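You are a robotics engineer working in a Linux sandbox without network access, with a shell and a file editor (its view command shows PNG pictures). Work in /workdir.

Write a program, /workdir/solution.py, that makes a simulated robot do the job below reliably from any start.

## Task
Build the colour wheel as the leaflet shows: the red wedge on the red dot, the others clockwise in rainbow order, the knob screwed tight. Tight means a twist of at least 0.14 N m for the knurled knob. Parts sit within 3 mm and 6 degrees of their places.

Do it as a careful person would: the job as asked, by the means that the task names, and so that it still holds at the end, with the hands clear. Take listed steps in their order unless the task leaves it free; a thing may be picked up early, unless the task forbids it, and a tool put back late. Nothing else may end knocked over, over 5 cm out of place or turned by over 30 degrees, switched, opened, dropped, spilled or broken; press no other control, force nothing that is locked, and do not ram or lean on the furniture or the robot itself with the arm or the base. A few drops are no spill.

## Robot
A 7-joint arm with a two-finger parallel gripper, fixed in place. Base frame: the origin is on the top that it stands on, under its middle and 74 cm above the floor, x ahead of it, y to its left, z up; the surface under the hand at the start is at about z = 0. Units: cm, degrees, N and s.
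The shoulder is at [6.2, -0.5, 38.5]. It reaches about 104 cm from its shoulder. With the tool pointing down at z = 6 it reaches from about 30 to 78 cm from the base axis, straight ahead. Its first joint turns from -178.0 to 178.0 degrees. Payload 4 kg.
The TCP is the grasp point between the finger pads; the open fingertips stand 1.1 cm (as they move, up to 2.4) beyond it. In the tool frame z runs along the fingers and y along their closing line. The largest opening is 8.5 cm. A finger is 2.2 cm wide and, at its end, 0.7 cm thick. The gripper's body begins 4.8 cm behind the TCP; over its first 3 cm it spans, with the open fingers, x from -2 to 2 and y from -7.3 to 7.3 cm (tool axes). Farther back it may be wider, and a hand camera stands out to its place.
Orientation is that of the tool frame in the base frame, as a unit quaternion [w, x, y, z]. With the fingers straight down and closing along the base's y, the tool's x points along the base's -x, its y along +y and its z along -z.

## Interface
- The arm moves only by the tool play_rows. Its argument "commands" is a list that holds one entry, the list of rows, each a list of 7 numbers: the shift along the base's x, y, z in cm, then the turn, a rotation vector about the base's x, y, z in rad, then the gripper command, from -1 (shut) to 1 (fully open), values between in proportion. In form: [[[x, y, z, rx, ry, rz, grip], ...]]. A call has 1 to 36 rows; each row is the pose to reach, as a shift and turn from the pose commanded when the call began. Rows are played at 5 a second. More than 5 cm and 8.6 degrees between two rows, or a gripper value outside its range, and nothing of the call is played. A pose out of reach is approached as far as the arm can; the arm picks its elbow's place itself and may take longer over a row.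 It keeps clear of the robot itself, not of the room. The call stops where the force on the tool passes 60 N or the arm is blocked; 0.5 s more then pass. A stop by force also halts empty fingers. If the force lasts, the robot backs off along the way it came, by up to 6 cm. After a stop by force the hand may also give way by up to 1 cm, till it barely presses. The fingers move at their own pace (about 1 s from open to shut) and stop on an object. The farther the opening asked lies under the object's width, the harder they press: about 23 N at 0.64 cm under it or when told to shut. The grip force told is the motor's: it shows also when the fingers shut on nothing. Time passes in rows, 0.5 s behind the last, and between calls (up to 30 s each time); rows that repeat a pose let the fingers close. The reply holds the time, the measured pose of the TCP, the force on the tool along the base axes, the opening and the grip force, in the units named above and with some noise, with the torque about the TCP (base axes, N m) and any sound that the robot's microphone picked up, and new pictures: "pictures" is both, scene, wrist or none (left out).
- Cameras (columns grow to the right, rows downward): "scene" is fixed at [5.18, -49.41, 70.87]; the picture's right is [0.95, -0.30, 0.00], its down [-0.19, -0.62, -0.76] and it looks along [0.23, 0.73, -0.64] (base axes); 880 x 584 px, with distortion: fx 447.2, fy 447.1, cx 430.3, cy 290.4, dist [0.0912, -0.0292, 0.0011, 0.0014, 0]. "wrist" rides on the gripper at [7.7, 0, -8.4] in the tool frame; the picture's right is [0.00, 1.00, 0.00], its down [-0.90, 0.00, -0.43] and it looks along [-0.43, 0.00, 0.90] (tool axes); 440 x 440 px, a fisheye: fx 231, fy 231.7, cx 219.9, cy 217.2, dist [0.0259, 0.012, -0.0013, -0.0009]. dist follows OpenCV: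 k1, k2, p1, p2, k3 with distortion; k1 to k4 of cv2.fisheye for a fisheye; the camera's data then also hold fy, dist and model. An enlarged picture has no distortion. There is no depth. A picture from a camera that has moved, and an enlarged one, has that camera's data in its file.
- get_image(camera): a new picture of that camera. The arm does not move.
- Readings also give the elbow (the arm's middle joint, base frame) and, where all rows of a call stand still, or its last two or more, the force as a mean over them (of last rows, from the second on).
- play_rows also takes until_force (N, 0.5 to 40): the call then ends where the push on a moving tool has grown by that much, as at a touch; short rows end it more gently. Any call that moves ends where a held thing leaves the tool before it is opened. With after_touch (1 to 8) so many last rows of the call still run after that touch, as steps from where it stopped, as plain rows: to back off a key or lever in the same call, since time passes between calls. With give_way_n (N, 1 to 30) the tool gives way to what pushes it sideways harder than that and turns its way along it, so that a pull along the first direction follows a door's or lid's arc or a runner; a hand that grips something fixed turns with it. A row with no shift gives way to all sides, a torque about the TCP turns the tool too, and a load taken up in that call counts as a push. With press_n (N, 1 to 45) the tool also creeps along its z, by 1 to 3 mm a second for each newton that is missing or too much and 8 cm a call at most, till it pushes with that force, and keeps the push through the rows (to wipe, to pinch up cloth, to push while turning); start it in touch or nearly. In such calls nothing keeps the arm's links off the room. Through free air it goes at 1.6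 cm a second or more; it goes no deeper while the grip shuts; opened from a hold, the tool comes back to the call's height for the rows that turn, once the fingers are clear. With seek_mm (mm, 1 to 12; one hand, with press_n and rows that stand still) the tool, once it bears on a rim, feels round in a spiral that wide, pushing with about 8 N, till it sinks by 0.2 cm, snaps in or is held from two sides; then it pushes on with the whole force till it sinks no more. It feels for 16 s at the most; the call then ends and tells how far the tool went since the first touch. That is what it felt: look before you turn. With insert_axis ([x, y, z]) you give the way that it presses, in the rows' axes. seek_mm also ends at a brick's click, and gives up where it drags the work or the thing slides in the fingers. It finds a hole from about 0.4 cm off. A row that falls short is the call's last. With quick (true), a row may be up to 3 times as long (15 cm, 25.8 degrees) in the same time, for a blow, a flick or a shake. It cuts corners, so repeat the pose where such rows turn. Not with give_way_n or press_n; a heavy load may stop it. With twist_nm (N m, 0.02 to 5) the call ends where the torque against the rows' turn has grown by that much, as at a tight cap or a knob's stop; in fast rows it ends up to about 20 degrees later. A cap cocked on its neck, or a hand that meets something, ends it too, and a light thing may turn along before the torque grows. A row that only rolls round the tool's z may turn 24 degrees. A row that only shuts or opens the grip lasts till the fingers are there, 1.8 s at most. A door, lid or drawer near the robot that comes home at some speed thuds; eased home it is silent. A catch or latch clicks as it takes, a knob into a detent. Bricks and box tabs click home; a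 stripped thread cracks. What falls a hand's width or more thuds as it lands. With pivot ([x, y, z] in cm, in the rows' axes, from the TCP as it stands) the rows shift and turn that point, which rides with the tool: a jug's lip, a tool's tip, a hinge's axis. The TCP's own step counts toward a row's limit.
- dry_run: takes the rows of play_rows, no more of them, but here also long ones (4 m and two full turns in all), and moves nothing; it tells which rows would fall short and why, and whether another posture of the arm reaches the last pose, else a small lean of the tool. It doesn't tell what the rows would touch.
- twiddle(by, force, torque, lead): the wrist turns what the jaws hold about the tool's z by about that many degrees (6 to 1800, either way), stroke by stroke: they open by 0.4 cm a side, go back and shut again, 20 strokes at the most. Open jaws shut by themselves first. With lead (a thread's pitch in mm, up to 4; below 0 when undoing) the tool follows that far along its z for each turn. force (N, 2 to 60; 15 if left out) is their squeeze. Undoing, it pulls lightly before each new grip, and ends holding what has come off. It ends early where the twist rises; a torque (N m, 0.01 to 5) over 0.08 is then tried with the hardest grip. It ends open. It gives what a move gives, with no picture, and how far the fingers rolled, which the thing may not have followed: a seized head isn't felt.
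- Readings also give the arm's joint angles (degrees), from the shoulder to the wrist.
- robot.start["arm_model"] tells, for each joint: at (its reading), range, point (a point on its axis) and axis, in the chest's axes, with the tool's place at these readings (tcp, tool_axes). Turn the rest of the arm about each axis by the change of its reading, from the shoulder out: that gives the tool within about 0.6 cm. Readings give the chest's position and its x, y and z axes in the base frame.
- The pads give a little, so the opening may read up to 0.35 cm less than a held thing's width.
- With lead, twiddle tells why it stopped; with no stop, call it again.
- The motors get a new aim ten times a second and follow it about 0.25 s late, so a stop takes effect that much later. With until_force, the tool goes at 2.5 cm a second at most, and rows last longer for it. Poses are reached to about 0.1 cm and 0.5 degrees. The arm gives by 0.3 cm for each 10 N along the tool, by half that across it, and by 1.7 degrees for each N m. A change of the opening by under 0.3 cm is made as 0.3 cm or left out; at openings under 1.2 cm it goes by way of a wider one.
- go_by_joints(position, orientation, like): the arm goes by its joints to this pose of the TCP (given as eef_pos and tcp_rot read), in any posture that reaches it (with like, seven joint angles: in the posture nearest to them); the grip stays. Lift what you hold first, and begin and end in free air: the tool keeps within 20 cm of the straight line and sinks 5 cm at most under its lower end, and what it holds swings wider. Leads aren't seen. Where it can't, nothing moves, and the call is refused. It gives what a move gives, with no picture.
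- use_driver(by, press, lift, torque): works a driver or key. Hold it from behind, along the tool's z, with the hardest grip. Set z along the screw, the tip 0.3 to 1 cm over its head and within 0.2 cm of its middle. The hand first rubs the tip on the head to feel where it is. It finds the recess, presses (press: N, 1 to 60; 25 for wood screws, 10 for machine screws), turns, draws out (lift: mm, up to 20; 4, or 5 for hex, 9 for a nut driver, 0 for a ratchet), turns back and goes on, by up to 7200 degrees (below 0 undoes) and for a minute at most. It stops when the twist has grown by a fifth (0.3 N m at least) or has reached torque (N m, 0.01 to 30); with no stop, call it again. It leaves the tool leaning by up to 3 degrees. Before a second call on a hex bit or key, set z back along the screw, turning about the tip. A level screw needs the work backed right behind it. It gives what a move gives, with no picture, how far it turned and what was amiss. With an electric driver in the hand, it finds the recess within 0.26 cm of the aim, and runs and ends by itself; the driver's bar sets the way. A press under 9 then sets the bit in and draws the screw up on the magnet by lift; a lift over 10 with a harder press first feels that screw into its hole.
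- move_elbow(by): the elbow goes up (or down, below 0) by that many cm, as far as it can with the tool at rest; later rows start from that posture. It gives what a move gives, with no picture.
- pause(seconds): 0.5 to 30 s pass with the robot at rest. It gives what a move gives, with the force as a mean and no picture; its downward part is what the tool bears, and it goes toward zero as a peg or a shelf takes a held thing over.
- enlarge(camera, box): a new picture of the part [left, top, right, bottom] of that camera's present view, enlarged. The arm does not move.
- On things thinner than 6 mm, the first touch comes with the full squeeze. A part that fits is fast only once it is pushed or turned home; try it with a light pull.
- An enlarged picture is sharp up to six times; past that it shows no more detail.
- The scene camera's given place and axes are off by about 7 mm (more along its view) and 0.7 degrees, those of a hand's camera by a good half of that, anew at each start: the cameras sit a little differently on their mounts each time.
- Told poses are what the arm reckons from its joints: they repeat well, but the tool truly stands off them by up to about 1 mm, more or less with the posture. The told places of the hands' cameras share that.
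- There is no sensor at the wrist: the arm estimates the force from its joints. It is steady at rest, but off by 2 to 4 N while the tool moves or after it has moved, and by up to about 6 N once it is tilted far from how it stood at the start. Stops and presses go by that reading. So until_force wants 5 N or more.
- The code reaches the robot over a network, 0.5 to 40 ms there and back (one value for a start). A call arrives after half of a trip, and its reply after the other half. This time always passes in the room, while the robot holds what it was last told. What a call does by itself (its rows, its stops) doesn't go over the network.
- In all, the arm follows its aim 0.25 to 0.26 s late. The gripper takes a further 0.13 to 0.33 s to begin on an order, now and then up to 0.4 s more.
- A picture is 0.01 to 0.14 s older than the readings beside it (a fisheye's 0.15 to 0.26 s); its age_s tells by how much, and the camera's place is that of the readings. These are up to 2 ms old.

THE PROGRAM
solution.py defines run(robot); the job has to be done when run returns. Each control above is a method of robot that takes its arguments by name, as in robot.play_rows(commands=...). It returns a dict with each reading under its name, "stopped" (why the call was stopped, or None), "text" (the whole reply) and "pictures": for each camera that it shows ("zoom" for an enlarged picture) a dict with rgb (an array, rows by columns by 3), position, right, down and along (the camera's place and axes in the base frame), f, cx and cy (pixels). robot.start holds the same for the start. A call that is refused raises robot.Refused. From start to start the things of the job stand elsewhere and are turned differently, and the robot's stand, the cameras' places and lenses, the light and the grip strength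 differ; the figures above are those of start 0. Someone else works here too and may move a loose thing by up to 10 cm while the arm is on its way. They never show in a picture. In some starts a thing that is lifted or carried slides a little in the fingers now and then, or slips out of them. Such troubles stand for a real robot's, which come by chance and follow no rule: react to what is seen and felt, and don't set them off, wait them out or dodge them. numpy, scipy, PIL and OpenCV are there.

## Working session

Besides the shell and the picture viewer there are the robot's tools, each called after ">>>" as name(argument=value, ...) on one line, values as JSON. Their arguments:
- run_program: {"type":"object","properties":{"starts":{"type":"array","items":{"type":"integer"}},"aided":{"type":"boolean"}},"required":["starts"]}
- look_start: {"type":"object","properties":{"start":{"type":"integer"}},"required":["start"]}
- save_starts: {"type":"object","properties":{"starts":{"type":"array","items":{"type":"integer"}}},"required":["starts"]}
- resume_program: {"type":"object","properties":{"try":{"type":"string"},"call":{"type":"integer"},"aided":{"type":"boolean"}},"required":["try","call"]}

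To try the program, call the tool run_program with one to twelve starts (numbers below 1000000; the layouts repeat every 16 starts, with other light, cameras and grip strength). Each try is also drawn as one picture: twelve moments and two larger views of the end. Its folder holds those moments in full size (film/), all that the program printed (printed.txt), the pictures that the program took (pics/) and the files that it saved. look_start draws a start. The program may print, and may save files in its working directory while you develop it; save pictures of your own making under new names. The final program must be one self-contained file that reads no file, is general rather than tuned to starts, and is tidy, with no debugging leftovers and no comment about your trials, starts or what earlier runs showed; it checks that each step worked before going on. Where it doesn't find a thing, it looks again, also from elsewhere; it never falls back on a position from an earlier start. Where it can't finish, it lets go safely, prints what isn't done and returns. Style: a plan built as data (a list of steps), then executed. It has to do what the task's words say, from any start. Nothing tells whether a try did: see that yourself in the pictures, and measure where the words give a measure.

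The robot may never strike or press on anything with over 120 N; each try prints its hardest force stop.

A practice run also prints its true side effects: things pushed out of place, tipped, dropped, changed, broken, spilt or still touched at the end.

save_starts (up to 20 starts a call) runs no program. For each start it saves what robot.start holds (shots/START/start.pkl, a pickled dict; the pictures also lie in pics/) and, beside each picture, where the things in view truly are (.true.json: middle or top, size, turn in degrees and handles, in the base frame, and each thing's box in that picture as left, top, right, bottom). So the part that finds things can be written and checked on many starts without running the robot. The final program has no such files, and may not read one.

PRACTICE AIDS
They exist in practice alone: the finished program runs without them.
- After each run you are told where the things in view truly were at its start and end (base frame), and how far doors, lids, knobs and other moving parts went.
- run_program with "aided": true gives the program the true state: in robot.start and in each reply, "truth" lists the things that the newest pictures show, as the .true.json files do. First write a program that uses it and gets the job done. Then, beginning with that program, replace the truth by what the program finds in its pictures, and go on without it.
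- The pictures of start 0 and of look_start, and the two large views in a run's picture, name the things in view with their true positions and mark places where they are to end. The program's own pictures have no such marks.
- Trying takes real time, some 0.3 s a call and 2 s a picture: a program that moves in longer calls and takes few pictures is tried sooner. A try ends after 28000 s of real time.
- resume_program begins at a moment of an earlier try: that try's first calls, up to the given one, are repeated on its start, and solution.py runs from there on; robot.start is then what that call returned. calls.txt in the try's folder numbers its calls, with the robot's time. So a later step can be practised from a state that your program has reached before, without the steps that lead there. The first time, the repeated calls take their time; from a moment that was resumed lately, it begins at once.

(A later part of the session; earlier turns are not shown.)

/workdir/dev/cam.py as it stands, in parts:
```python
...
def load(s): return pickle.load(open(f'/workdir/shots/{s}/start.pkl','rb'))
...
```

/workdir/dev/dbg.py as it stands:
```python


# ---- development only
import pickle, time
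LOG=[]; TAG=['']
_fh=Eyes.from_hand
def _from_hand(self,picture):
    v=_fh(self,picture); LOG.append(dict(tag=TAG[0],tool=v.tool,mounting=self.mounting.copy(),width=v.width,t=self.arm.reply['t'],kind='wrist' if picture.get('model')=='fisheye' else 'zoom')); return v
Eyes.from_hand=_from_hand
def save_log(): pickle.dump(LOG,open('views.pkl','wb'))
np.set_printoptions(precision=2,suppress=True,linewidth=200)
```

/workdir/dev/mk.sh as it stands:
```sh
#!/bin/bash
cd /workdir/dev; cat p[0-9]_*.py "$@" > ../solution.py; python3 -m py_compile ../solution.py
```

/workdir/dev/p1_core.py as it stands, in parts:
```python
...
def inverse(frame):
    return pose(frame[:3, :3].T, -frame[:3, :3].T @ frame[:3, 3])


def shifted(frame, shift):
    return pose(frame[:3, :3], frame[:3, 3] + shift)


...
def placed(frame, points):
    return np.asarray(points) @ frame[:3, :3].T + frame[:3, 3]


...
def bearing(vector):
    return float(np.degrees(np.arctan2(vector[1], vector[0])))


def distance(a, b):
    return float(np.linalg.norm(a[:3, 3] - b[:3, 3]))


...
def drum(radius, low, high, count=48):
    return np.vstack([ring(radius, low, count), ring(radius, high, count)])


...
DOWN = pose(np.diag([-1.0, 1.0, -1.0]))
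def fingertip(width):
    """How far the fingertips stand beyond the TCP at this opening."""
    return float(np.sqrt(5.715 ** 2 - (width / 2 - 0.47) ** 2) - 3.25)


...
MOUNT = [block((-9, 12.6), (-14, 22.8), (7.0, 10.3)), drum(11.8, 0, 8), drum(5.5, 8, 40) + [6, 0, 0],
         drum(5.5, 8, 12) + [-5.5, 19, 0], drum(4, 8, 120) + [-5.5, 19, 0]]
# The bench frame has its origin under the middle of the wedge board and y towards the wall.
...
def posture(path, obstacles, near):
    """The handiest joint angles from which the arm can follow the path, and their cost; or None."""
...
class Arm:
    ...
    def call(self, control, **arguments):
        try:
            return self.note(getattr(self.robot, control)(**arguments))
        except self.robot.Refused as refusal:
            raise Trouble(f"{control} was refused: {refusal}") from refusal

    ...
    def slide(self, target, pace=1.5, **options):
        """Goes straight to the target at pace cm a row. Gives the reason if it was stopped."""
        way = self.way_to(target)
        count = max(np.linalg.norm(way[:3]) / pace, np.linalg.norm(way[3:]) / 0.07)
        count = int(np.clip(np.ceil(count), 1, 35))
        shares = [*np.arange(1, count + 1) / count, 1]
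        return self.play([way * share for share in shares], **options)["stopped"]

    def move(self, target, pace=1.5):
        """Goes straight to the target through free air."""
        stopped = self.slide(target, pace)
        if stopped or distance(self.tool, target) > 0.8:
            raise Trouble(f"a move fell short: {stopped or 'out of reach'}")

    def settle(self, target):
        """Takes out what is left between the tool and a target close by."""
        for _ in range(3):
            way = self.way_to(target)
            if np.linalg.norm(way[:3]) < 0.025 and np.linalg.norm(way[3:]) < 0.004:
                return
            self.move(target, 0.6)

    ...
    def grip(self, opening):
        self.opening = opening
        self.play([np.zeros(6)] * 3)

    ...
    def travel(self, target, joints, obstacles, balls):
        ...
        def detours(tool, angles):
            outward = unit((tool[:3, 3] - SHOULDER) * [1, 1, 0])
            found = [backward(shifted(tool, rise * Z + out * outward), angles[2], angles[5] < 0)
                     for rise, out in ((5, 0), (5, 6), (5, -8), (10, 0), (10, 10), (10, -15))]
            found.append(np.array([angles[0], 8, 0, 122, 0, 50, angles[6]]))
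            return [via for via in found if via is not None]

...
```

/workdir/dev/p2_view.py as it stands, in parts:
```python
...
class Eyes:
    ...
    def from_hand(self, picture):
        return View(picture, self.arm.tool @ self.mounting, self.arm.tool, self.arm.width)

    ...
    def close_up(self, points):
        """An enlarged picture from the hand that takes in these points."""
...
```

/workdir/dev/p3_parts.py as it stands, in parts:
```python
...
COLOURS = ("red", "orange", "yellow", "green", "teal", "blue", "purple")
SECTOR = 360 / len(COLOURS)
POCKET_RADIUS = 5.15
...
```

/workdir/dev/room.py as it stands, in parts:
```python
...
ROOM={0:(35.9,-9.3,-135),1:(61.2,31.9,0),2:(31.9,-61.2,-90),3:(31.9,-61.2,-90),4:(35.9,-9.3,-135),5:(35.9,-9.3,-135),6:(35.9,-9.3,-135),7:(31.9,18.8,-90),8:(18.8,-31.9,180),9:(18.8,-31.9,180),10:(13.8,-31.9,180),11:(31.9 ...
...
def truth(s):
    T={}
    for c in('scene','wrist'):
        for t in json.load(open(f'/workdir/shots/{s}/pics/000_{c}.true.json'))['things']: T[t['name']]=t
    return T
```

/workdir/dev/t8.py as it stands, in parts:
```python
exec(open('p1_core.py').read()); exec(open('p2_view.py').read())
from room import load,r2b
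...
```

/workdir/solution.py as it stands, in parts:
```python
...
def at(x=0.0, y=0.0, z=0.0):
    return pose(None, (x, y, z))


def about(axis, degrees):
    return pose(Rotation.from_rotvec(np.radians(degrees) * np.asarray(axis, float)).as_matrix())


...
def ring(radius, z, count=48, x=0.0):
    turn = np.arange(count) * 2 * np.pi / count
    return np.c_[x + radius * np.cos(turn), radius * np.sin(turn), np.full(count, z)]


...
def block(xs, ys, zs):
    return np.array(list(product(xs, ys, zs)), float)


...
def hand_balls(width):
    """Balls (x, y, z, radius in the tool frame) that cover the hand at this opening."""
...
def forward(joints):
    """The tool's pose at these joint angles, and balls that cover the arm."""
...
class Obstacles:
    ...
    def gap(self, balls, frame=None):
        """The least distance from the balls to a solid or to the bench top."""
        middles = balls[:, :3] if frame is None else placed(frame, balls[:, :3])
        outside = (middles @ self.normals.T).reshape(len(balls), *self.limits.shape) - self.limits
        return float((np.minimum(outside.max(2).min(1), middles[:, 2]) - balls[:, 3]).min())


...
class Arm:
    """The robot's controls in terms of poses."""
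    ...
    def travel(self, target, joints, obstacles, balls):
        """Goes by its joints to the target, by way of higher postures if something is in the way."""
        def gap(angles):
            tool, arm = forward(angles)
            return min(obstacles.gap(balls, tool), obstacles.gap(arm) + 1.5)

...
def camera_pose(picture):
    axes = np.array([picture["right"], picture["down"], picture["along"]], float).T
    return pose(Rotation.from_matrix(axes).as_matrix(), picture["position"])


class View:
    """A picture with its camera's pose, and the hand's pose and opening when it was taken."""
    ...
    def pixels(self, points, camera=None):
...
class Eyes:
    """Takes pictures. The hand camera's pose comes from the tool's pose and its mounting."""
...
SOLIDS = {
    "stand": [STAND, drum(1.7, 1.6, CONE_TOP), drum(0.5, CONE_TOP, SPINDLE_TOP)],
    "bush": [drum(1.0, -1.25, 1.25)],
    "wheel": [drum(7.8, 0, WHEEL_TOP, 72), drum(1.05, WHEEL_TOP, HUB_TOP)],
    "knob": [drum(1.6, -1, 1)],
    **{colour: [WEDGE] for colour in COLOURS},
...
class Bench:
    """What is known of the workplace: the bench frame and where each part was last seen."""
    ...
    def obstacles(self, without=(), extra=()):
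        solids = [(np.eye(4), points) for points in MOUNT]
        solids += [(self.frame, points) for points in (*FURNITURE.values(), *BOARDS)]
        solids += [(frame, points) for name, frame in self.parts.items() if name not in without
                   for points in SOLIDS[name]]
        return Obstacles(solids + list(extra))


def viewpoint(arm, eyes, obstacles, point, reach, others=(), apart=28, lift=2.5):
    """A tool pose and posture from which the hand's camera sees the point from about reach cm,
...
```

```bash
cd /workdir; ls runs/009_start1 runs/009_start1/pics runs/009_start1/film; cat runs/009_start1/printed.txt; tail -20 runs/009_start1/calls.txt; cat dev/meas.py dev/room.py dev/cam.py
```

```text
runs/009_start1:
calls.txt
film
film.png
pics
printed.txt
solution.py
views.pkl

runs/009_start1/film:
00_0s.png
01_8s.png
02_15s.png
03_15s.png
04_20s.png
05_27s.png
06_32s.png
07_39s.png
08_47s.png
09_47s.png
10_56s.png
11_56s.png

runs/009_start1/pics:
000_scene.json
000_scene.png
000_wrist.json
000_wrist.png
002_zoom.json
002_zoom.png
005_zoom.json
005_zoom.png
007_zoom.json
007_zoom.png
010_zoom.json
010_zoom.png
012_zoom.json
012_zoom.png
015_zoom.json
015_zoom.png
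017_zoom.json
017_zoom.png
020_zoom.json
020_zoom.png
022_zoom.json
022_zoom.png
025_zoom.json
025_zoom.png
027_zoom.json
027_zoom.png
030_zoom.json
030_zoom.png
034_zoom.json
034_zoom.png
038_zoom.json
038_zoom.png
041_zoom.json
041_zoom.png
wedges 0.1 1 2.4 [53.25 25.08 24.55] 0 [ 28.8  38.8   1.9  81.3  -1.5  60.  123.6]
wedges 0.1 3 7.7 [69.52 29.53 24.55] 0 [24.8 66.7  0.4 22.7 -0.6 90.8 35.4]
orange 0.1 5 11.4 [50.85 28.   10.79] 0 [31.2 50.1 -0.9 88.8  0.7 41.1 27.8]
orange 0.1 7 15.1 [49.68 24.83 10.14] 0 [ 29.6  48.5   0.5  95.   -1.   36.4 -28.3]
stand 0.1 8 16.7 [37.4  28.64 17.25] 0 [ 42.4  34.    0.5 109.2  -0.7  36.7 -41.2]
stand 0.2 10 20.2 [37.4  36.17 18.19] 0 [48.5 38.1 -0.8 97.5  1.  44.4  9.8]
stand 0.1 11 24.0 [30.88 32.28 17.25] 0 [ 52.6  32.5   0.6 112.5  -0.6  34.8  68.6]
left 0.1 13 26.6 [ 7.64 30.48 25.79] 0 [ 86.2  12.2  -0.6 124.4   0.3  43.4  33.1]
left 0.1 14 29.3 [18.52 25.53 24.55] 0 [ 62.1  11.5  -1.8 129.    0.6  39.3  -4.3]
knob 0.1 16 31.9 [13.92 23.89 10.04] 15 [ 70.6  39.9   0.  128.7  -1.5  26.5 -39. ]
knob 0.2 18 36.9 [20.01 27.01 13.88] 0 [  63.2   30.1    1.1  132.6   -1.9   17.3 -120.4]
knob 0.2 19 38.9 [11.27 27.29  8.82] 15 [  88.4   43.4   16.2  124.7  -25.5   30.5 -141.2]
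bush 0.4 23 47.4 [ 3.38 28.45 19.05] 15 [ 86.8  29.3 -15.8 119.5  13.8  48.1 -22.3]
bush TROUBLE a move fell short: the force on the tool passed its limit at 60 N (the readings are from after the stop); the commanded pose is now the measured one
bush TROUBLE go_by_joints was refused: it found no way there; nothing moved
wheel 0.1 25 52.2 [16.25 32.17 14.71] 0 [ 71.   30.9  -1.4 126.1   1.8  23.1 -13.9]
wheel 0.2 27 55.6 [11.36 35.5  15.54] 0 [ 79.6  31.2  -2.  121.9   2.2  27.   36.7]
13 24.0 s go_by_joints
14 24.0 s enlarge
15 26.6 s go_by_joints
16 26.6 s enlarge
17 29.3 s go_by_joints
18 29.3 s enlarge
19 31.9 s go_by_joints
20 31.9 s enlarge
21 36.9 s go_by_joints
22 36.9 s enlarge
23 38.9 s go_by_joints
24 38.9 s enlarge
25 40.4 s go_by_joints
26 47.4 s go_by_joints
27 47.4 s enlarge
28 49.3 s go_by_joints
29 52.2 s go_by_joints
30 52.2 s enlarge
31 55.6 s go_by_joints
32 55.6 s enlarge
from cam import *
from scipy.optimize import least_squares
from scipy.spatial.transform import Rotation as Rot
def camof(c,m):
    R=np.array([c['right'],c['down'],c['along']]); p=np.array(c['position'])+m[3:]@R
    return Rot.from_rotvec(m[:3]).as_matrix()@R,p
def pj(c,m,P):
    R,p=camof(c,m); X=(P-p)@R.T; return X[:,:2]/X[:,2:]*c['f']+[c['cx'],c['cy']]
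def circ(r,z,n=72,c=(0,0)):
    a=np.arange(n)*2*np.pi/n; return np.c_[c[0]+r*np.cos(a),c[1]+r*np.sin(a),np.full(n,z)]
def seek(im,u,n,rng):
    t=np.c_[-n[:,1],n[:,0]]; s=np.arange(-rng-1,rng+1.01,.5); pr=0
    for k in(-1.5,0,1.5):
        q=(u[:,None]+s[None,:,None]*n[:,None]+k*t[:,None]).astype(np.float32); pr=pr+cv2.remap(im,q[...,0],q[...,1],cv2.INTER_LINEAR,borderMode=cv2.BORDER_REPLICATE)
    if pr.ndim==2: pr=pr[...,None]
    g=np.linalg.norm(pr[:,2:]-pr[:,:-2],axis=2); s=s[1:-1]; i=np.clip((g*np.exp(-.5*(s/rng)**2)).argmax(1),1,len(s)-2); k=np.arange(len(u))
    a,b,c=g[k,i-1],g[k,i],g[k,i+1]; d=np.clip(.5*(a-c)/np.minimum(a-2*b+c,-1e-9),-1,1)
    return s[i]+.5*d,b
def fit(views,geom,x0,prior,rngs=(12,6,3,2,2),draw=None):
    """geom(x,k)->(mount, verts, list of ('hull',idx)|('loop',idx)|('line',idx))"""
    x=np.array(x0,float)
    for rng in rngs:
        obs=[]
        for k,(c,im) in enumerate(views):
            m,V,parts=geom(x,k); U=pj(c,m,V); I,J,T=[],[],[]
            for kind,idx in parts:
                idx=np.array(idx)
                if kind=='hull': idx=idx[cv2.convexHull(U[idx].astype(np.float32),returnPoints=False)[:,0]]
                for i,j in zip(idx,np.roll(idx,-1)) if kind!='line' else [idx]:
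                    L=np.linalg.norm(U[i]-U[j]); n=max(1,int(L/5))
                    if L<1e-3: continue
                    for t in (np.arange(n)+.5)/n: I.append(i);J.append(j);T.append(t)
            I,J,T=np.array(I),np.array(J),np.array(T)[:,None]; u=pj(c,m,V[I]*(1-T)+V[J]*T); t=U[J]-U[I]; t/=np.linalg.norm(t,axis=1)[:,None]; n=np.c_[t[:,1],-t[:,0]]
            ok=(u>3).all(1)&(u<np.array(im.shape[1::-1])-4).all(1); I,J,T,u,n=I[ok],J[ok],T[ok],u[ok],n[ok]
            d,g=seek(im,u,n,rng); obs.append((I,J,T,u+d[:,None]*n,n,np.clip(g/(.5*np.median(g)),0,1)))
        def res(x):
            out=[]
            for k,((c,im),(I,J,T,u,n,w)) in enumerate(zip(views,obs)):
                m,V,_=geom(x,k); out.append(w*((pj(c,m,V[I]*(1-T)+V[J]*T)-u)*n).sum(1))
            return np.concatenate(out+[(x-x0)/prior])
        r=least_squares(res,x,loss='cauchy',f_scale=max(.3,rng/5),x_scale=np.minimum(prior,.1)); x=r.x
    print('median res',np.median(np.abs(r.fun)).round(3),len(r.fun))
    if draw:
        O=[]
        for k,((c,im),(I,J,T,u,n,w)) in enumerate(zip(views,obs)):
            m,V,_=geom(x,k); o=cv2.resize(c['rgb'][:,:,::-1],None,fx=2,fy=2,interpolation=cv2.INTER_CUBIC)
            for q in pj(c,m,V[I]*(1-T)+V[J]*T): o[int(2*q[1]+1)%o.shape[0],int(2*q[0]+1)%o.shape[1]]=(0,255,255)
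            O.append(o)
        cv2.imwrite('../pics/m.png',np.hstack([O[k] for k in draw]))
    return x
def prep(c): return cv2.GaussianBlur(c['rgb'].astype(np.float32),(0,0),.8)
import glob
def pics(run,kind='zoom'):
    out=[]
    for f in sorted(glob.glob(f'/workdir/runs/{run}/pics/*_{kind}.json')):
        c=json.load(open(f)); c['rgb']=cv2.imread(f.replace('.json','.png'))[:,:,::-1].copy(); out.append(c)
    return out
from cam import *
ROOM={0:(35.9,-9.3,-135),1:(61.2,31.9,0),2:(31.9,-61.2,-90),3:(31.9,-61.2,-90),4:(35.9,-9.3,-135),5:(35.9,-9.3,-135),6:(35.9,-9.3,-135),7:(31.9,18.8,-90),8:(18.8,-31.9,180),9:(18.8,-31.9,180),10:(13.8,-31.9,180),11:(31.9,18.8,-90),12:(35.9,-9.3,-135),13:(31.9,23.8,-90),14:(31.9,18.8,-90),15:(35.9,-9.3,-135)}
def r2b(s,P):
    x,y,a=ROOM[s%16]; a=np.radians(a); R=np.array([[np.cos(a),-np.sin(a),0],[np.sin(a),np.cos(a),0],[0,0,1]]); return np.array(P,float)@R.T+[x,y,0]
def b2r(s,P):
    x,y,a=ROOM[s%16]; a=np.radians(a); R=np.array([[np.cos(a),-np.sin(a),0],[np.sin(a),np.cos(a),0],[0,0,1]]); return (np.array(P,float)-[x,y,0])@R
def truth(s):
    T={}
    for c in('scene','wrist'):
        for t in json.load(open(f'/workdir/shots/{s}/pics/000_{c}.true.json'))['things']: T[t['name']]=t
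    return T
import numpy as np, cv2, pickle, json
def load(s): return pickle.load(open(f'/workdir/shots/{s}/start.pkl','rb'))
def proj(c,P):
    P=np.atleast_2d(P)-np.array(c['position']); X=np.stack([P@np.array(c[k]) for k in('right','down','along')],-1)
    K=np.array([[c['f'],0,c['cx']],[0,c.get('fy',c['f']),c['cy']],[0,0,1.]])
    if c.get('model')=='fisheye':
        r=np.hypot(X[:,0],X[:,1]); th=np.arctan2(r,X[:,2]); k=c['dist']
        td=th*(1+k[0]*th**2+k[1]*th**4+k[2]*th**6+k[3]*th**8); return X[:,:2]/r[:,None]*td[:,None]*[K[0,0],K[1,1]]+K[:2,2]
    return cv2.projectPoints(X,np.zeros(3),np.zeros(3),K,np.array(c.get('dist',np.zeros(5)),float))[0][:,0]
def ray(c,u):
    K=np.array([[c['f'],0,c['cx']],[0,c.get('fy',c['f']),c['cy']],[0,0,1.]]); u=np.array(u,float).reshape(-1,1,2)
    if c.get('model')=='fisheye': n=cv2.fisheye.undistortPoints(u,K,np.array(c['dist'],float))[:,0]
    else: n=cv2.undistortPoints(u,K,np.array(c.get('dist',np.zeros(5)),float))[:,0]
    d=n[:,:1]*np.array(c['right'])+n[:,1:]*np.array(c['down'])+np.array(c['along']); return d/np.linalg.norm(d,axis=1)[:,None]
def onz(c,u,z):
    d=ray(c,u); return np.array(c['position'])+d*((z-c['position'][2])/d[:,2])[:,None]
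def tri(obs):
    A=np.zeros((3,3)); b=np.zeros(3)
    for c,u in obs:
        d=ray(c,u)[0]; M=np.eye(3)-np.outer(d,d); A+=M; b+=M@np.array(c['position'])
    return np.linalg.solve(A,b)
```

View /workdir/start0/pics/000_scene.png

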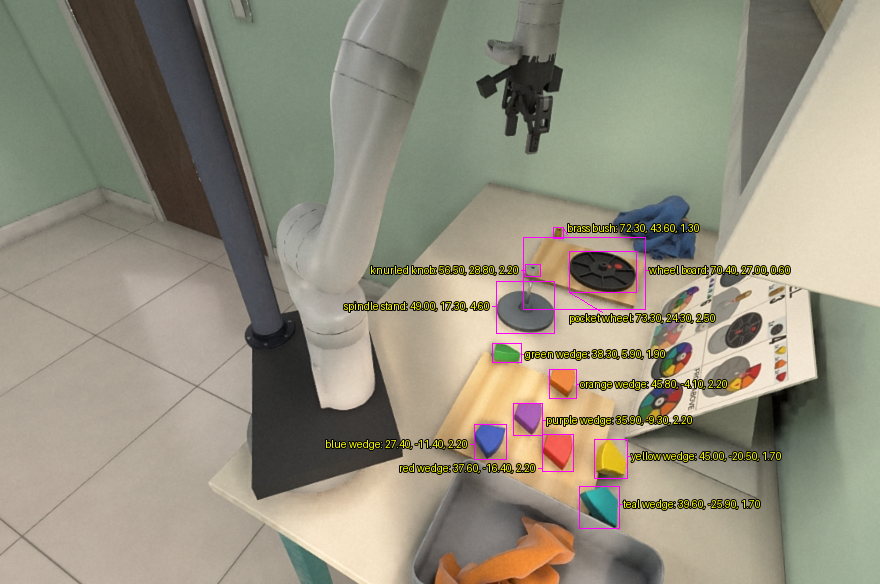

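View /workdir/runs/009_start1/film.png

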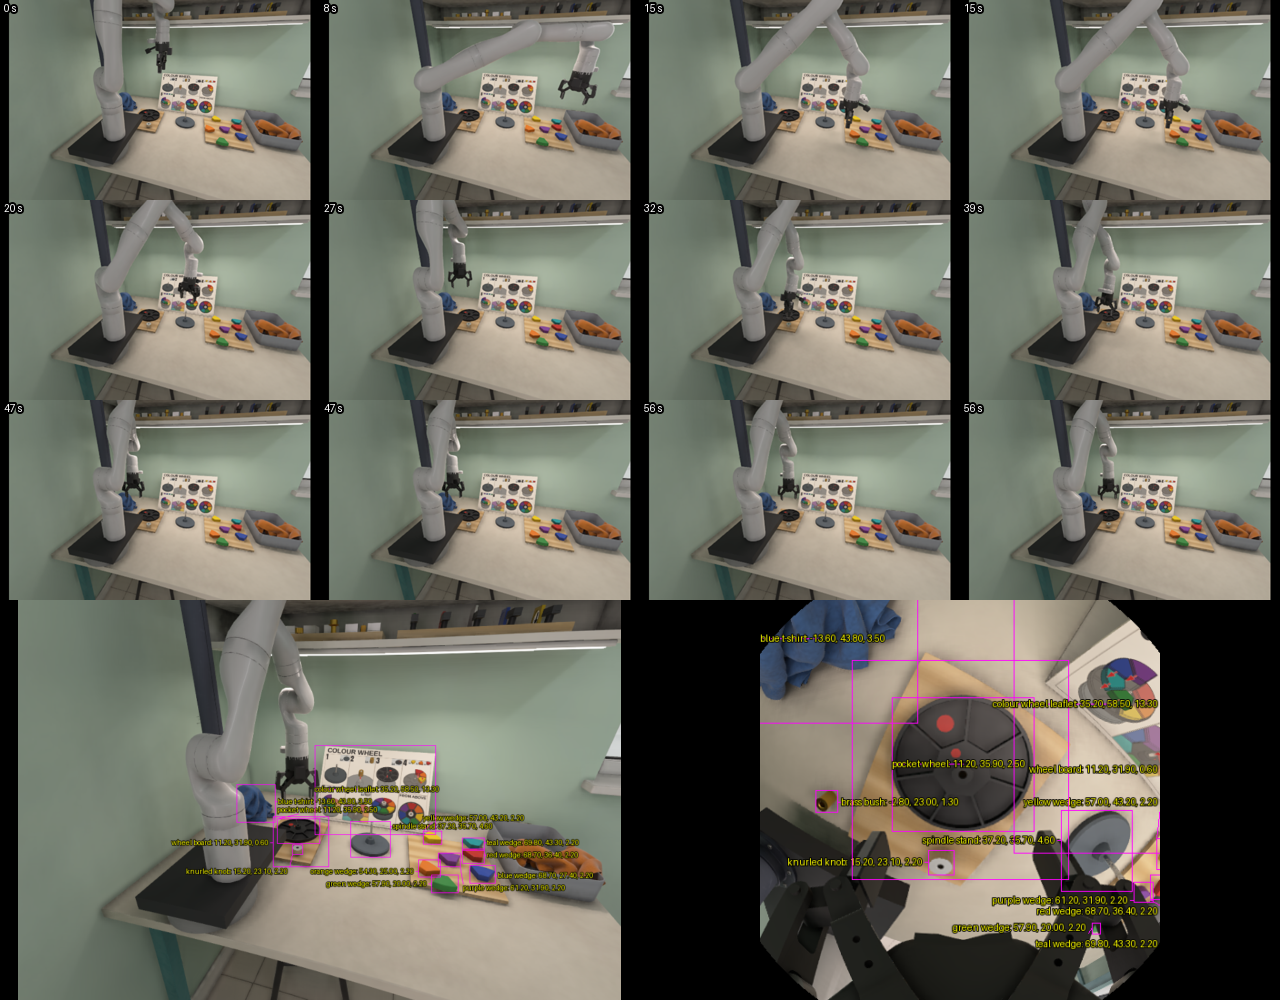

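```bash
cd /workdir; cat dev/mont.py; python3 dev/mont.py pics/m.png 5 330 runs/009_start1/pics/*_zoom.png
```

```text
import sys,cv2,numpy as np
out=sys.argv[1]; cols=int(sys.argv[2]); size=int(sys.argv[3]); I=[]
for f in sys.argv[4:]:
    im=cv2.imread(f); s=size/max(im.shape[:2]); im=cv2.resize(im,None,fx=s,fy=s,interpolation=cv2.INTER_AREA if s<1 else cv2.INTER_CUBIC)
    cv2.putText(im,f.split('/')[-1][:7],(4,14),0,.45,(255,0,255),1); I.append(im)
H=max(i.shape[0] for i in I); W=max(i.shape[1] for i in I)
I=[np.pad(i,((0,H-i.shape[0]),(0,W-i.shape[1]),(0,0))) for i in I]
while len(I)%cols: I.append(I[0]*0)
cv2.imwrite(out,np.vstack([np.hstack(I[i:i+cols]) for i in range(0,len(I),cols)]))
```

View /workdir/pics/m.png

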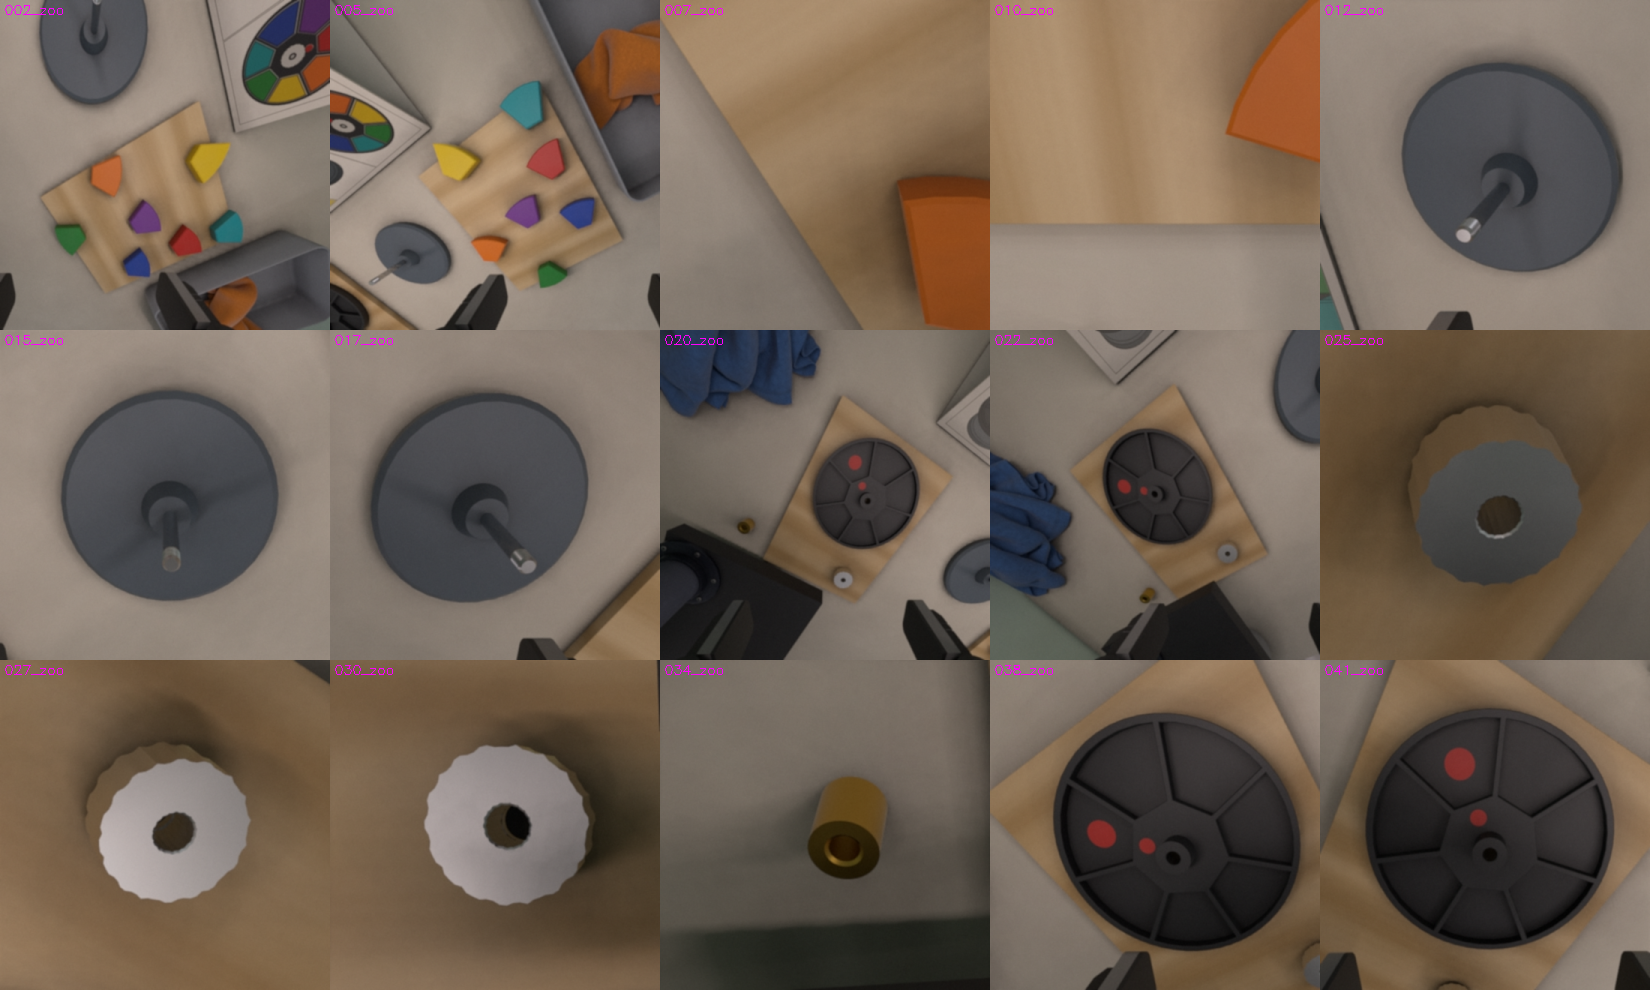

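```bash
cd /workdir/dev; cat > t9.py <<'E'
import sys; sys.path.insert(0,'..')
from cam import *
import solution as S
from solution import *
O=[]
for s in (0,1,2,8):
    st=load(s); p=st['pictures']['scene']; v=View(p,camera_pose(p)); im=v.rgb[:,:,::-1].copy()
    for z in range(10,100,10):
        for q in v.pixels(ring(3,z,24)+[-5.5,19,0]): cv2.circle(im,tuple(int(a) for a in q),1,(0,255,255),-1)
    for q in v.pixels(block((-8.5,12.3),(-13.5,22.5),(7.5,10))): cv2.circle(im,tuple(int(a) for a in q),2,(0,0,255),-1)
    O.append(im); print(s,p['position'])
cv2.imwrite('../pics/m.png',np.vstack([np.hstack(O[:2]),np.hstack(O[2:])]))
E
python3 t9.py
```

```text
0 [  5.18 -49.41  70.87]
1 [ 39.81 -49.29  55.06]
2 [  5.36 -64.56  54.82]
8 [40.13 49.32 54.97]
```

View /workdir/pics/m.png

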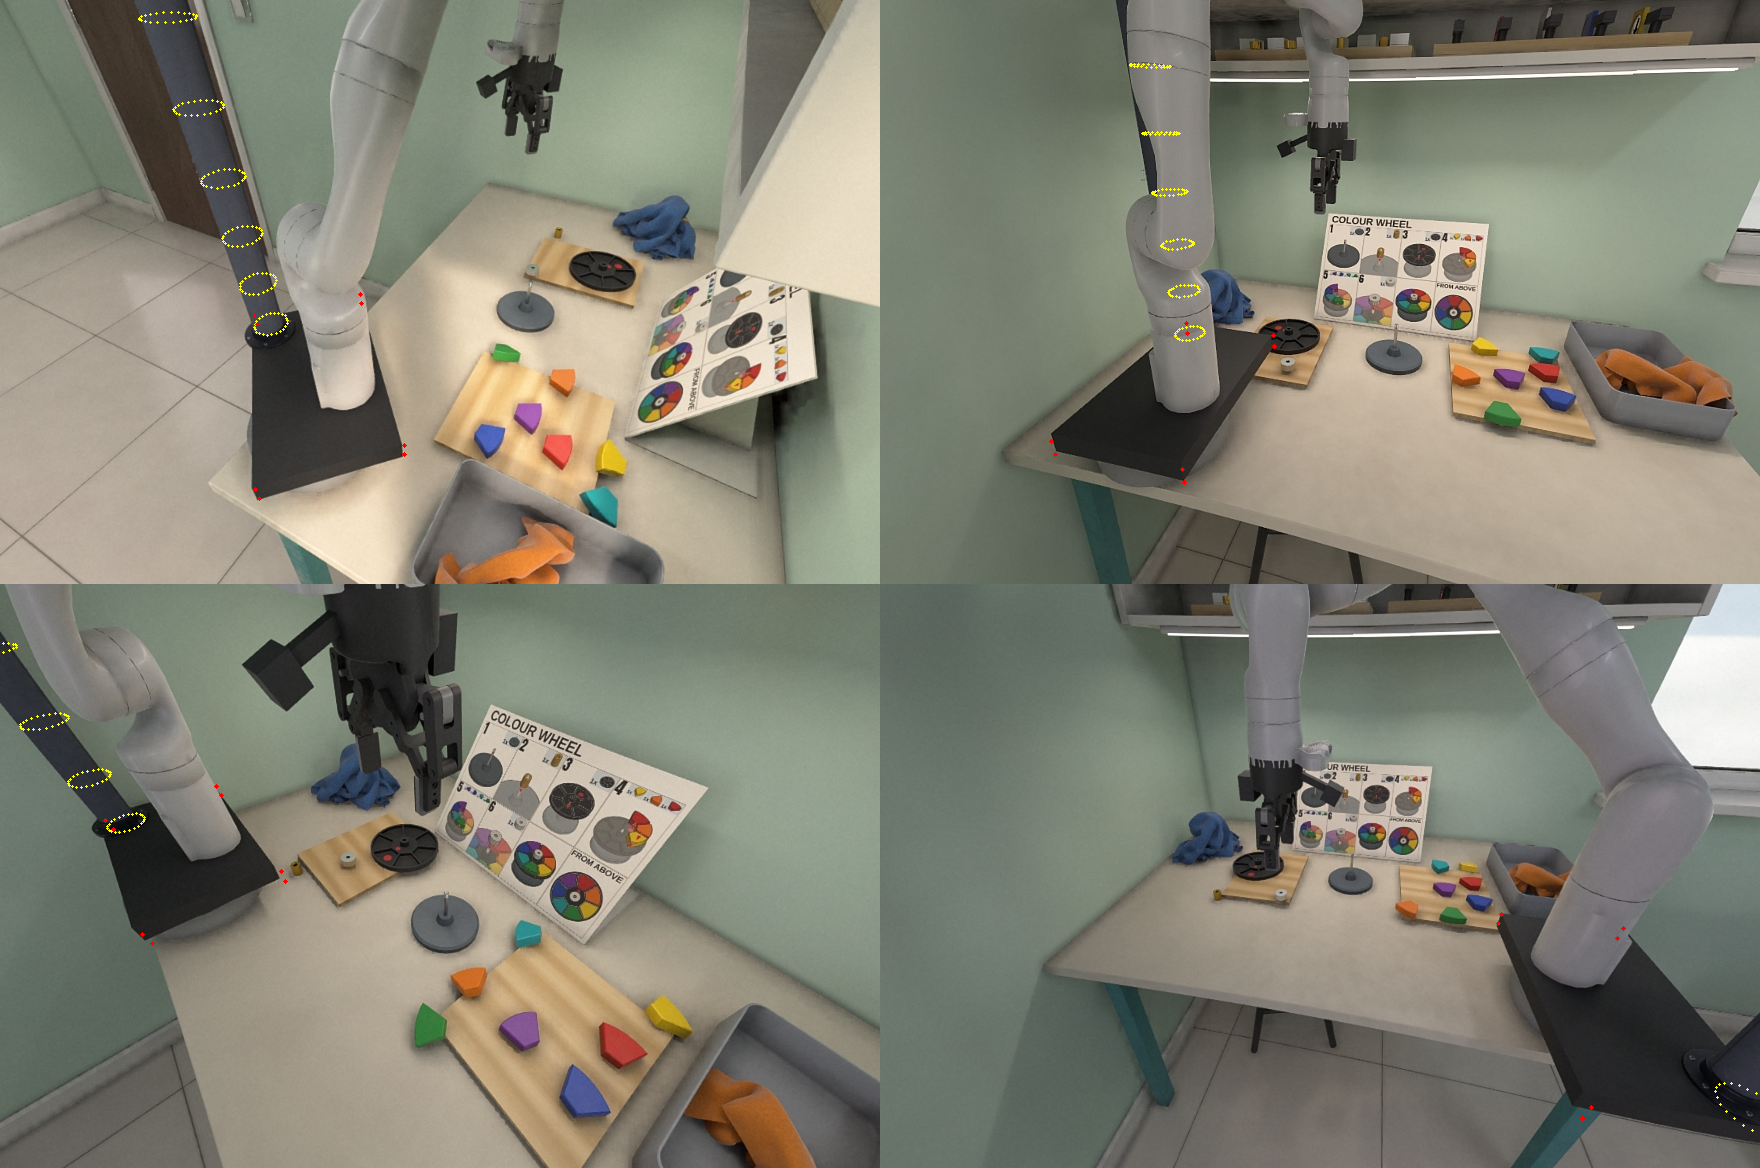

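```bash
cd /workdir/dev; cat > t9.py <<'E'
import sys; sys.path.insert(0,'..')
from cam import *
from room import truth
from solution import *
s=1
class R: start=load(s)
arm=Arm(R); eyes=Eyes(arm); T=truth(s); x,y,a=ROOM[s]
bench=Bench(at(x,y)@about(Z,a))
for n,t in T.items():
    k=n.split()[0] if 'wedge' in n else n.split()[-1]
    if k in SOLIDS and 'board' not in n:
        c=np.array(t['centre']); c[2]=t['foot_top_z'][0] if k in('stand','wheel') else c[2]
        bench.parts[k]=at(*c)@about(Z,t['yaw']+90)
obs=bench.obstacles()
arm.joints=np.array([86.8,29.3,-15.8,119.5,13.8,48.1,-22.3]); arm.tool=forward(arm.joints)[0]
P=bench.parts['bush'][:3,3]
eye=(arm.tool@eyes.mounting)[:3,3]
tool,q=viewpoint(arm,eyes,obs,P,17,[eye]); print(tool,q)
def jump(t,j): print('jump',t[:3,3],j); 
arm.jump=jump
arm.travel(tool,q,obs,hand_balls(8.5))
for j in np.linspace(arm.joints,q,8):
    t,b=forward(j); print(t[:3,3],b[3,:3],b[-1,:3],round(obs.gap(b),1),round(obs.gap(hand_balls(8.5),t),1))
E
python3 t9.py; python3 - <<'E'
import json
for k in ('034','038'): print(json.load(open(f'/workdir/runs/009_start1/pics/{k}_zoom.json')))
E
```

```text
[[ 0.57  0.78  0.25 -6.83]
 [ 0.69 -0.29 -0.66 36.51]
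 [-0.45  0.55 -0.71 14.03]
 [ 0.    0.    0.    1.  ]] [ 85.02  77.15 -60.    69.67  40.71 105.32 -84.75]
jump [ 2.7  38.76 28.94] [ 87.19  29.2  -15.8   93.53  10.53  73.61 -16.37]
jump [-6.83 36.51 14.03] [ 85.02  77.15 -60.    69.67  40.71 105.32 -84.75]
[ 3.55 28.8  18.94] [ 7.15 20.56 75.2 ] [ 0.57 36.33 48.82] 1.3 5.3
[ 1.61 29.86 18.02] [ 7.5  24.77 72.49] [-2.54 40.09 46.94] -0.9 5.6
[-0.32 30.99 17.2 ] [ 7.86 28.62 69.29] [-5.65 43.4  45.06] -2.6 6.4
[-2.2  32.19 16.47] [ 8.22 32.07 65.66] [-8.56 46.36 43.26] -3.5 6.5
[-3.91 33.4  15.83] [ 8.59 35.05 61.64] [-11.07  49.1   41.54] -4.7 5.6
[-5.34 34.58 15.24] [ 8.94 37.54 57.29] [-13.02  51.73  39.84] -5.1 4.7
[-6.35 35.65 14.65] [ 9.27 39.48 52.68] [-14.25  54.34  38.04] -2.7 3.8
[-6.83 36.51 14.03] [ 9.56 40.87 47.86] [-14.65  56.96  35.92] 0.6 2.8
{'position': [2.71, 38.04, 25.42], 'right': [0.9953, 0.0142, 0.0957], 'down': [-0.0499, -0.7714, 0.6344], 'along': [0.0829, -0.6362, -0.7671], 'f': 1224.2, 'cx': 598.5, 'cy': 385.8, 'age_s': 0.206}
{'position': [20.19, 38.92, 23.22], 'right': [0.8658, -0.5005, 0.0001], 'down': [-0.4517, -0.7813, 0.4309], 'along': [-0.2156, -0.373, -0.9025], 'f': 444.4, 'cx': 376.8, 'cy': 312.8, 'age_s': 0.206}
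```

```bash
cd /workdir/dev; python3 - <<'E'
import re
s=open('p1_core.py').read()
s=s.replace("return [via for via in found if via is not None]","return [via for via in found if via is not None and gap(via) > 2]")
s=s.replace("drum(5.5, 8, 12) + [-5.5, 19, 0], drum(4, 8, 120) + [-5.5, 19, 0]]","drum(5.5, 8, 12) + [-6, 18.5, 0], drum(4, 8, 120) + [-6, 18.5, 0]]")
open('p1_core.py','w').write(s)
from room import *
for s in (14,7):
    for n,t in truth(s).items():
        if any(k in n for k in('wedge','bush','knob','stand','pocket')) and 'board' not in n: print(s,n,t['centre'],t['yaw'],t['tilt'])
print(truth(4)['knurled knob']); print(truth(5)['brass bush'])
E
```

```text
14 spindle stand [34.0, 45.2, 4.6] -160.0 0
14 brass bush [17.6, 79.4, 1.3] 120.0 0
14 pocket wheel [31.5, 73.1, 2.5] -175.0 0
14 red wedge [36.5, 11.3, 2.2] -82.0 0
14 orange wedge [29.6, 29.5, 2.2] -179.0 0
14 yellow wedge [43.3, 20.9, 2.2] 74.0 0
14 green wedge [21.6, 23.1, 2.2] 167.0 0
14 teal wedge [36.5, 26.3, 2.2] -80.0 0
14 blue wedge [27.5, 11.3, 2.2] -99.0 0
14 purple wedge [31.9, 18.8, 2.2] -87.0 0
14 knurled knob [19.5, 64.4, 2.2] 65.0 0
7 spindle stand [33.1, 45.5, 4.6] -10.0 0
7 brass bush [13.8, 69.5, 1.3] 139.0 0
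7 pocket wheel [35.9, 68.8, 2.5] -40.0 0
7 red wedge [36.5, 11.3, 2.2] -82.0 0
7 orange wedge [28.1, 29.8, 2.2] -32.0 0
7 yellow wedge [44.3, 9.0, 2.2] -23.0 0
7 green wedge [23.2, 18.8, 2.2] -95.0 0
7 teal wedge [39.3, 27.5, 2.2] -136.0 0
7 blue wedge [27.5, 11.3, 2.2] -99.0 0
7 purple wedge [32.0, 18.8, 2.2] -87.0 0
7 knurled knob [20.0, 62.7, 2.2] -146.0 0
{'name': 'knurled knob', 'centre': [59.3, 34.3, 1.2], 'size': [3.2, 3.2, 2.0], 'yaw': -22.0, 'tilt': 23, 'foot_top_z': [-0.5, 3.0], 'box': [372, 187, 389, 205]}
{'name': 'brass bush', 'centre': [64.1, 41.6, 1.0], 'size': [2.0, 1.9, 2.5], 'yaw': 44.0, 'tilt': 90, 'foot_top_z': [0.0, 1.9], 'box': [402, 267, 413, 278]}
```

```bash
cd /workdir/dev; cat > exp_phys.py <<'E'
def run(robot):
    arm=Arm(robot); eyes=Eyes(arm)
    T={t['name']:t for t in robot.start['truth']}
    b=np.array(T['blue wedge']['centre'])
    x,y,a=min(ROOM.values(),key=lambda r:np.linalg.norm(placed(at(r[0],r[1])@about(Z,r[2]),[7.5,-4.5,2.2])-b))
    bench=Bench(at(x,y)@about(Z,a)); RAW={}
    def take(tr):
        for t in tr:
            n=t['name']; k=n.split()[0] if 'wedge' in n else n.split()[-1]
            if k in SOLIDS and 'board' not in n:
                c=np.array(t['centre']); c[2]+={'stand':-4.65,'wheel':-1.3}.get(k,0); RAW[k]=t
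                bench.parts[k]=at(*c)@about(Z,t['yaw']+90)
    take(robot.start['truth'])
    def peek(tag,P=None,rad=4):
        TAG[0]=tag
        r=robot.get_image(camera='wrist'); eyes.from_hand(r['pictures']['wrist']); take(r['truth'])
        if P is not None: eyes.close_up(np.vstack([ring(rad,-1),ring(rad,1.5)])+P)
    def show(k): t=RAW[k]; print('   ',k,t['centre'],t['yaw'],t['tilt'])
    def state(tag): print(tag,round(arm.reply['t']),arm.tool[:3,3],'w',arm.width,'F',arm.force,(arm.reply['stopped'] or '')[:50],arm.reply.get('sound'))
    def grasp(h,w,yaw,pitch): return at(0,0,h)@about(Z,yaw)@DOWN@about(Y,pitch)@at(0,0,-fingertip(w))
    def best(tools,obs):
        out=None
        for c,t,extra in tools:
            if out and c>out[0]: break
            f=posture([shifted(t,5*Z),t],obs,arm.joints)
            if f and (out is None or c+f[1]<out[0]): out=c+f[1],t,f[0],extra
        return out[1:]
    def pick(k,gs,w):
        arm.grip(min(8.5,w+2.5))
        for _ in range(2):
            obs=bench.obstacles(); t,q,g=best([(c,bench.parts[k]@g,g) for c,g in gs],obs)
            arm.travel(shifted(t,5*Z),q,obs,hand_balls(arm.opening)); old=bench.parts[k]; peek('pre '+k,old[:3,3],9 if k=='wheel' else 4)
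            if distance(old,bench.parts[k])<.3: break
            print('moved',k)
        arm.move(t,1); arm.settle(t); arm.grip(0); state('grip '+k); peek('grip '+k,bench.parts[k][:3,3],9 if k=='wheel' else 3.5); show(k)
        arm.move(shifted(t,12*Z)); state('lift'); return g
    def place(k,g,goals,above):
        obs=bench.obstacles(without=[k]); t,q,_=best([(0,shifted(f@g,(above-5)*Z),f) for f in goals],obs); goal=_
        balls=np.vstack([hand_balls(arm.width),np.c_[placed(inverse(g),SOLIDS[k][0]),np.full(len(SOLIDS[k][0]),.1)]])
        arm.travel(shifted(t,5*Z),q,obs,balls); arm.settle(shifted(t,5*Z)); peek('over '+k,goal[:3,3]+above*Z,9); peek('held '+k,goal[:3,3]+above*Z,9 if k=='wheel' else 3.2); show(k); print('    want',goal[:3,3]+above*Z,round(bearing(goal[:3,0])-90))
        return goal@g
    def down(t,pace=.15):
        s=arm.slide(t,pace,until_force=6); state('down'); print('    short',(arm.tool[:3,3]-t[:3,3])); return s
    def free(k,w):
        arm.grip(w); state('open'); arm.move(shifted(arm.tool,6*Z)); peek('done '+k,bench.parts['stand'][:3,3]+6*Z,9); show(k)
    rounds=lambda h,w:sorted([(abs(p)/5,grasp(h,w,y,p)) for y in range(0,360,30) for p in(0,8,-8,15,-15,22,-22)],key=lambda o:o[0])
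    def on(z): return [at(*(bench.parts['stand'][:3,3]*[1,1,0]+z*Z))@about(Z,y) for y in range(0,360,30)]
    try:
        g=pick('bush',rounds(-.3,2),2); t=place('bush',g,on(4.25),7.3); down(shifted(t,5*Z),.1); down(shifted(t,-.15*Z),.2); free('bush',3.2)
        g=pick('wheel',rounds(1.6,2.1),2.1); t=place('wheel',g,on(5.5),4.8); down(shifted(t,2.5*Z),.1); down(shifted(t,-.15*Z)); free('wheel',3.2)
        for i,k in enumerate(COLOURS):
            g=pick(k,[(0,grasp(0,4.3,y,0)) for y in(90,-90)],4.3)
            goal=bench.parts['wheel']@about(Z,-SECTOR*i)@at(POCKET_RADIUS,0,1.5); t=place(k,g,[goal],3.5)
            down(shifted(t,-.1*Z),.1); free(k,5); show('wheel')
        g=pick('knob',rounds(-.5,3.2)[:12],3.2); t=place('knob',g,on(9.1),2.5); down(shifted(t,.5*Z),.08); peek('knob on',t[:3,3]-2*Z,4); show('knob')
        for _ in range(3):
            r=arm.call('twiddle',by=720,force=15,torque=.16,lead=1.25); print(r['text'][:330]); state('tw'); peek('tw'); show('knob'); show('wheel'); show('stand')
        arm.move(shifted(arm.tool,8*Z))
    finally: save_log()
E
./mk.sh dbg.py exp_phys.py
```

```text
(no output)
```

>>> run_program(starts=[7], aided=true)

```text
start 7: the program crashed; ended at 0 s after 0 calls; force stops 0; side effects: none; picture: runs/010_start7/film.png
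truly, at the start (base frame, cm): spindle stand middle [33.1, 45.5, 4.6], turned -10.0 degrees; brass bush middle [13.8, 69.5, 1.3], turned 139.0 degrees; pocket wheel middle [35.9, 68.8, 2.5], turned -40.0 degrees; red wedge middle [36.5, 11.3, 2.2], turned -82.0 degrees; orange wedge middle [28.1, 29.8, 2.2], turned -32.0 degrees; yellow wedge middle [44.3, 9.0, 2.2], turned -23.0 degrees; green wedge middle [23.2, 18.8, 2.2], turned -95.0 degrees; teal wedge middle [39.3, 27.5, 2.2], turned -136.0 degrees; blue wedge middle [27.5, 11.3, 2.2], turned -99.0 degrees; purple wedge middle [32.0, 18.8, 2.2], turned -87.0 degrees; knurled knob middle [20.0, 62.7, 2.2], turned -146.0 degrees
truly, at the end (base frame, cm): spindle stand middle [33.1, 45.5, 4.6], turned -10.0 degrees; brass bush middle [13.8, 69.5, 1.3], turned 139.0 degrees; pocket wheel middle [35.9, 68.8, 2.5], turned -40.0 degrees; red wedge middle [36.5, 11.3, 2.2], turned -82.0 degrees; orange wedge middle [28.1, 29.8, 2.2], turned -32.0 degrees; yellow wedge middle [44.3, 9.0, 2.2], turned -23.0 degrees; green wedge middle [23.2, 18.8, 2.2], turned -95.0 degrees; teal wedge middle [39.3, 27.5, 2.2], turned -136.0 degrees; blue wedge middle [27.5, 11.3, 2.2], turned -99.0 degrees; purple wedge middle [32.0, 18.8, 2.2], turned -87.0 degrees; knurled knob middle [20.0, 62.7, 2.2], turned -146.0 degrees
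Traceback (most recent call last):
  File "solution.py", line 506, in run
    x,y,a=min(ROOM.values(),key=lambda r:np.linalg.norm(placed(at(r[0],r[1])@about(Z,r[2]),[7.5,-4.5,2.2])-b))
              ^^^^
NameError: name 'ROOM' is not defined
```

```bash
cd /workdir/dev; grep '^ROOM' exp_collect.py >> dbg.py; sed -i '/^ROOM/d' exp_collect.py; tail -3 dbg.py | cut -c1-100; head -2 exp_collect.py; ./mk.sh dbg.py exp_phys.py
```

```text
def save_log(): pickle.dump(LOG,open('views.pkl','wb'))
np.set_printoptions(precision=2,suppress=True,linewidth=200)
ROOM={0:(35.9,-9.3,-135),1:(61.2,31.9,0),2:(31.9,-61.2,-90),3:(31.9,-61.2,-90),4:(35.9,-9.3,-135),5:
def run(robot):
    arm=Arm(robot); eyes=Eyes(arm)
```

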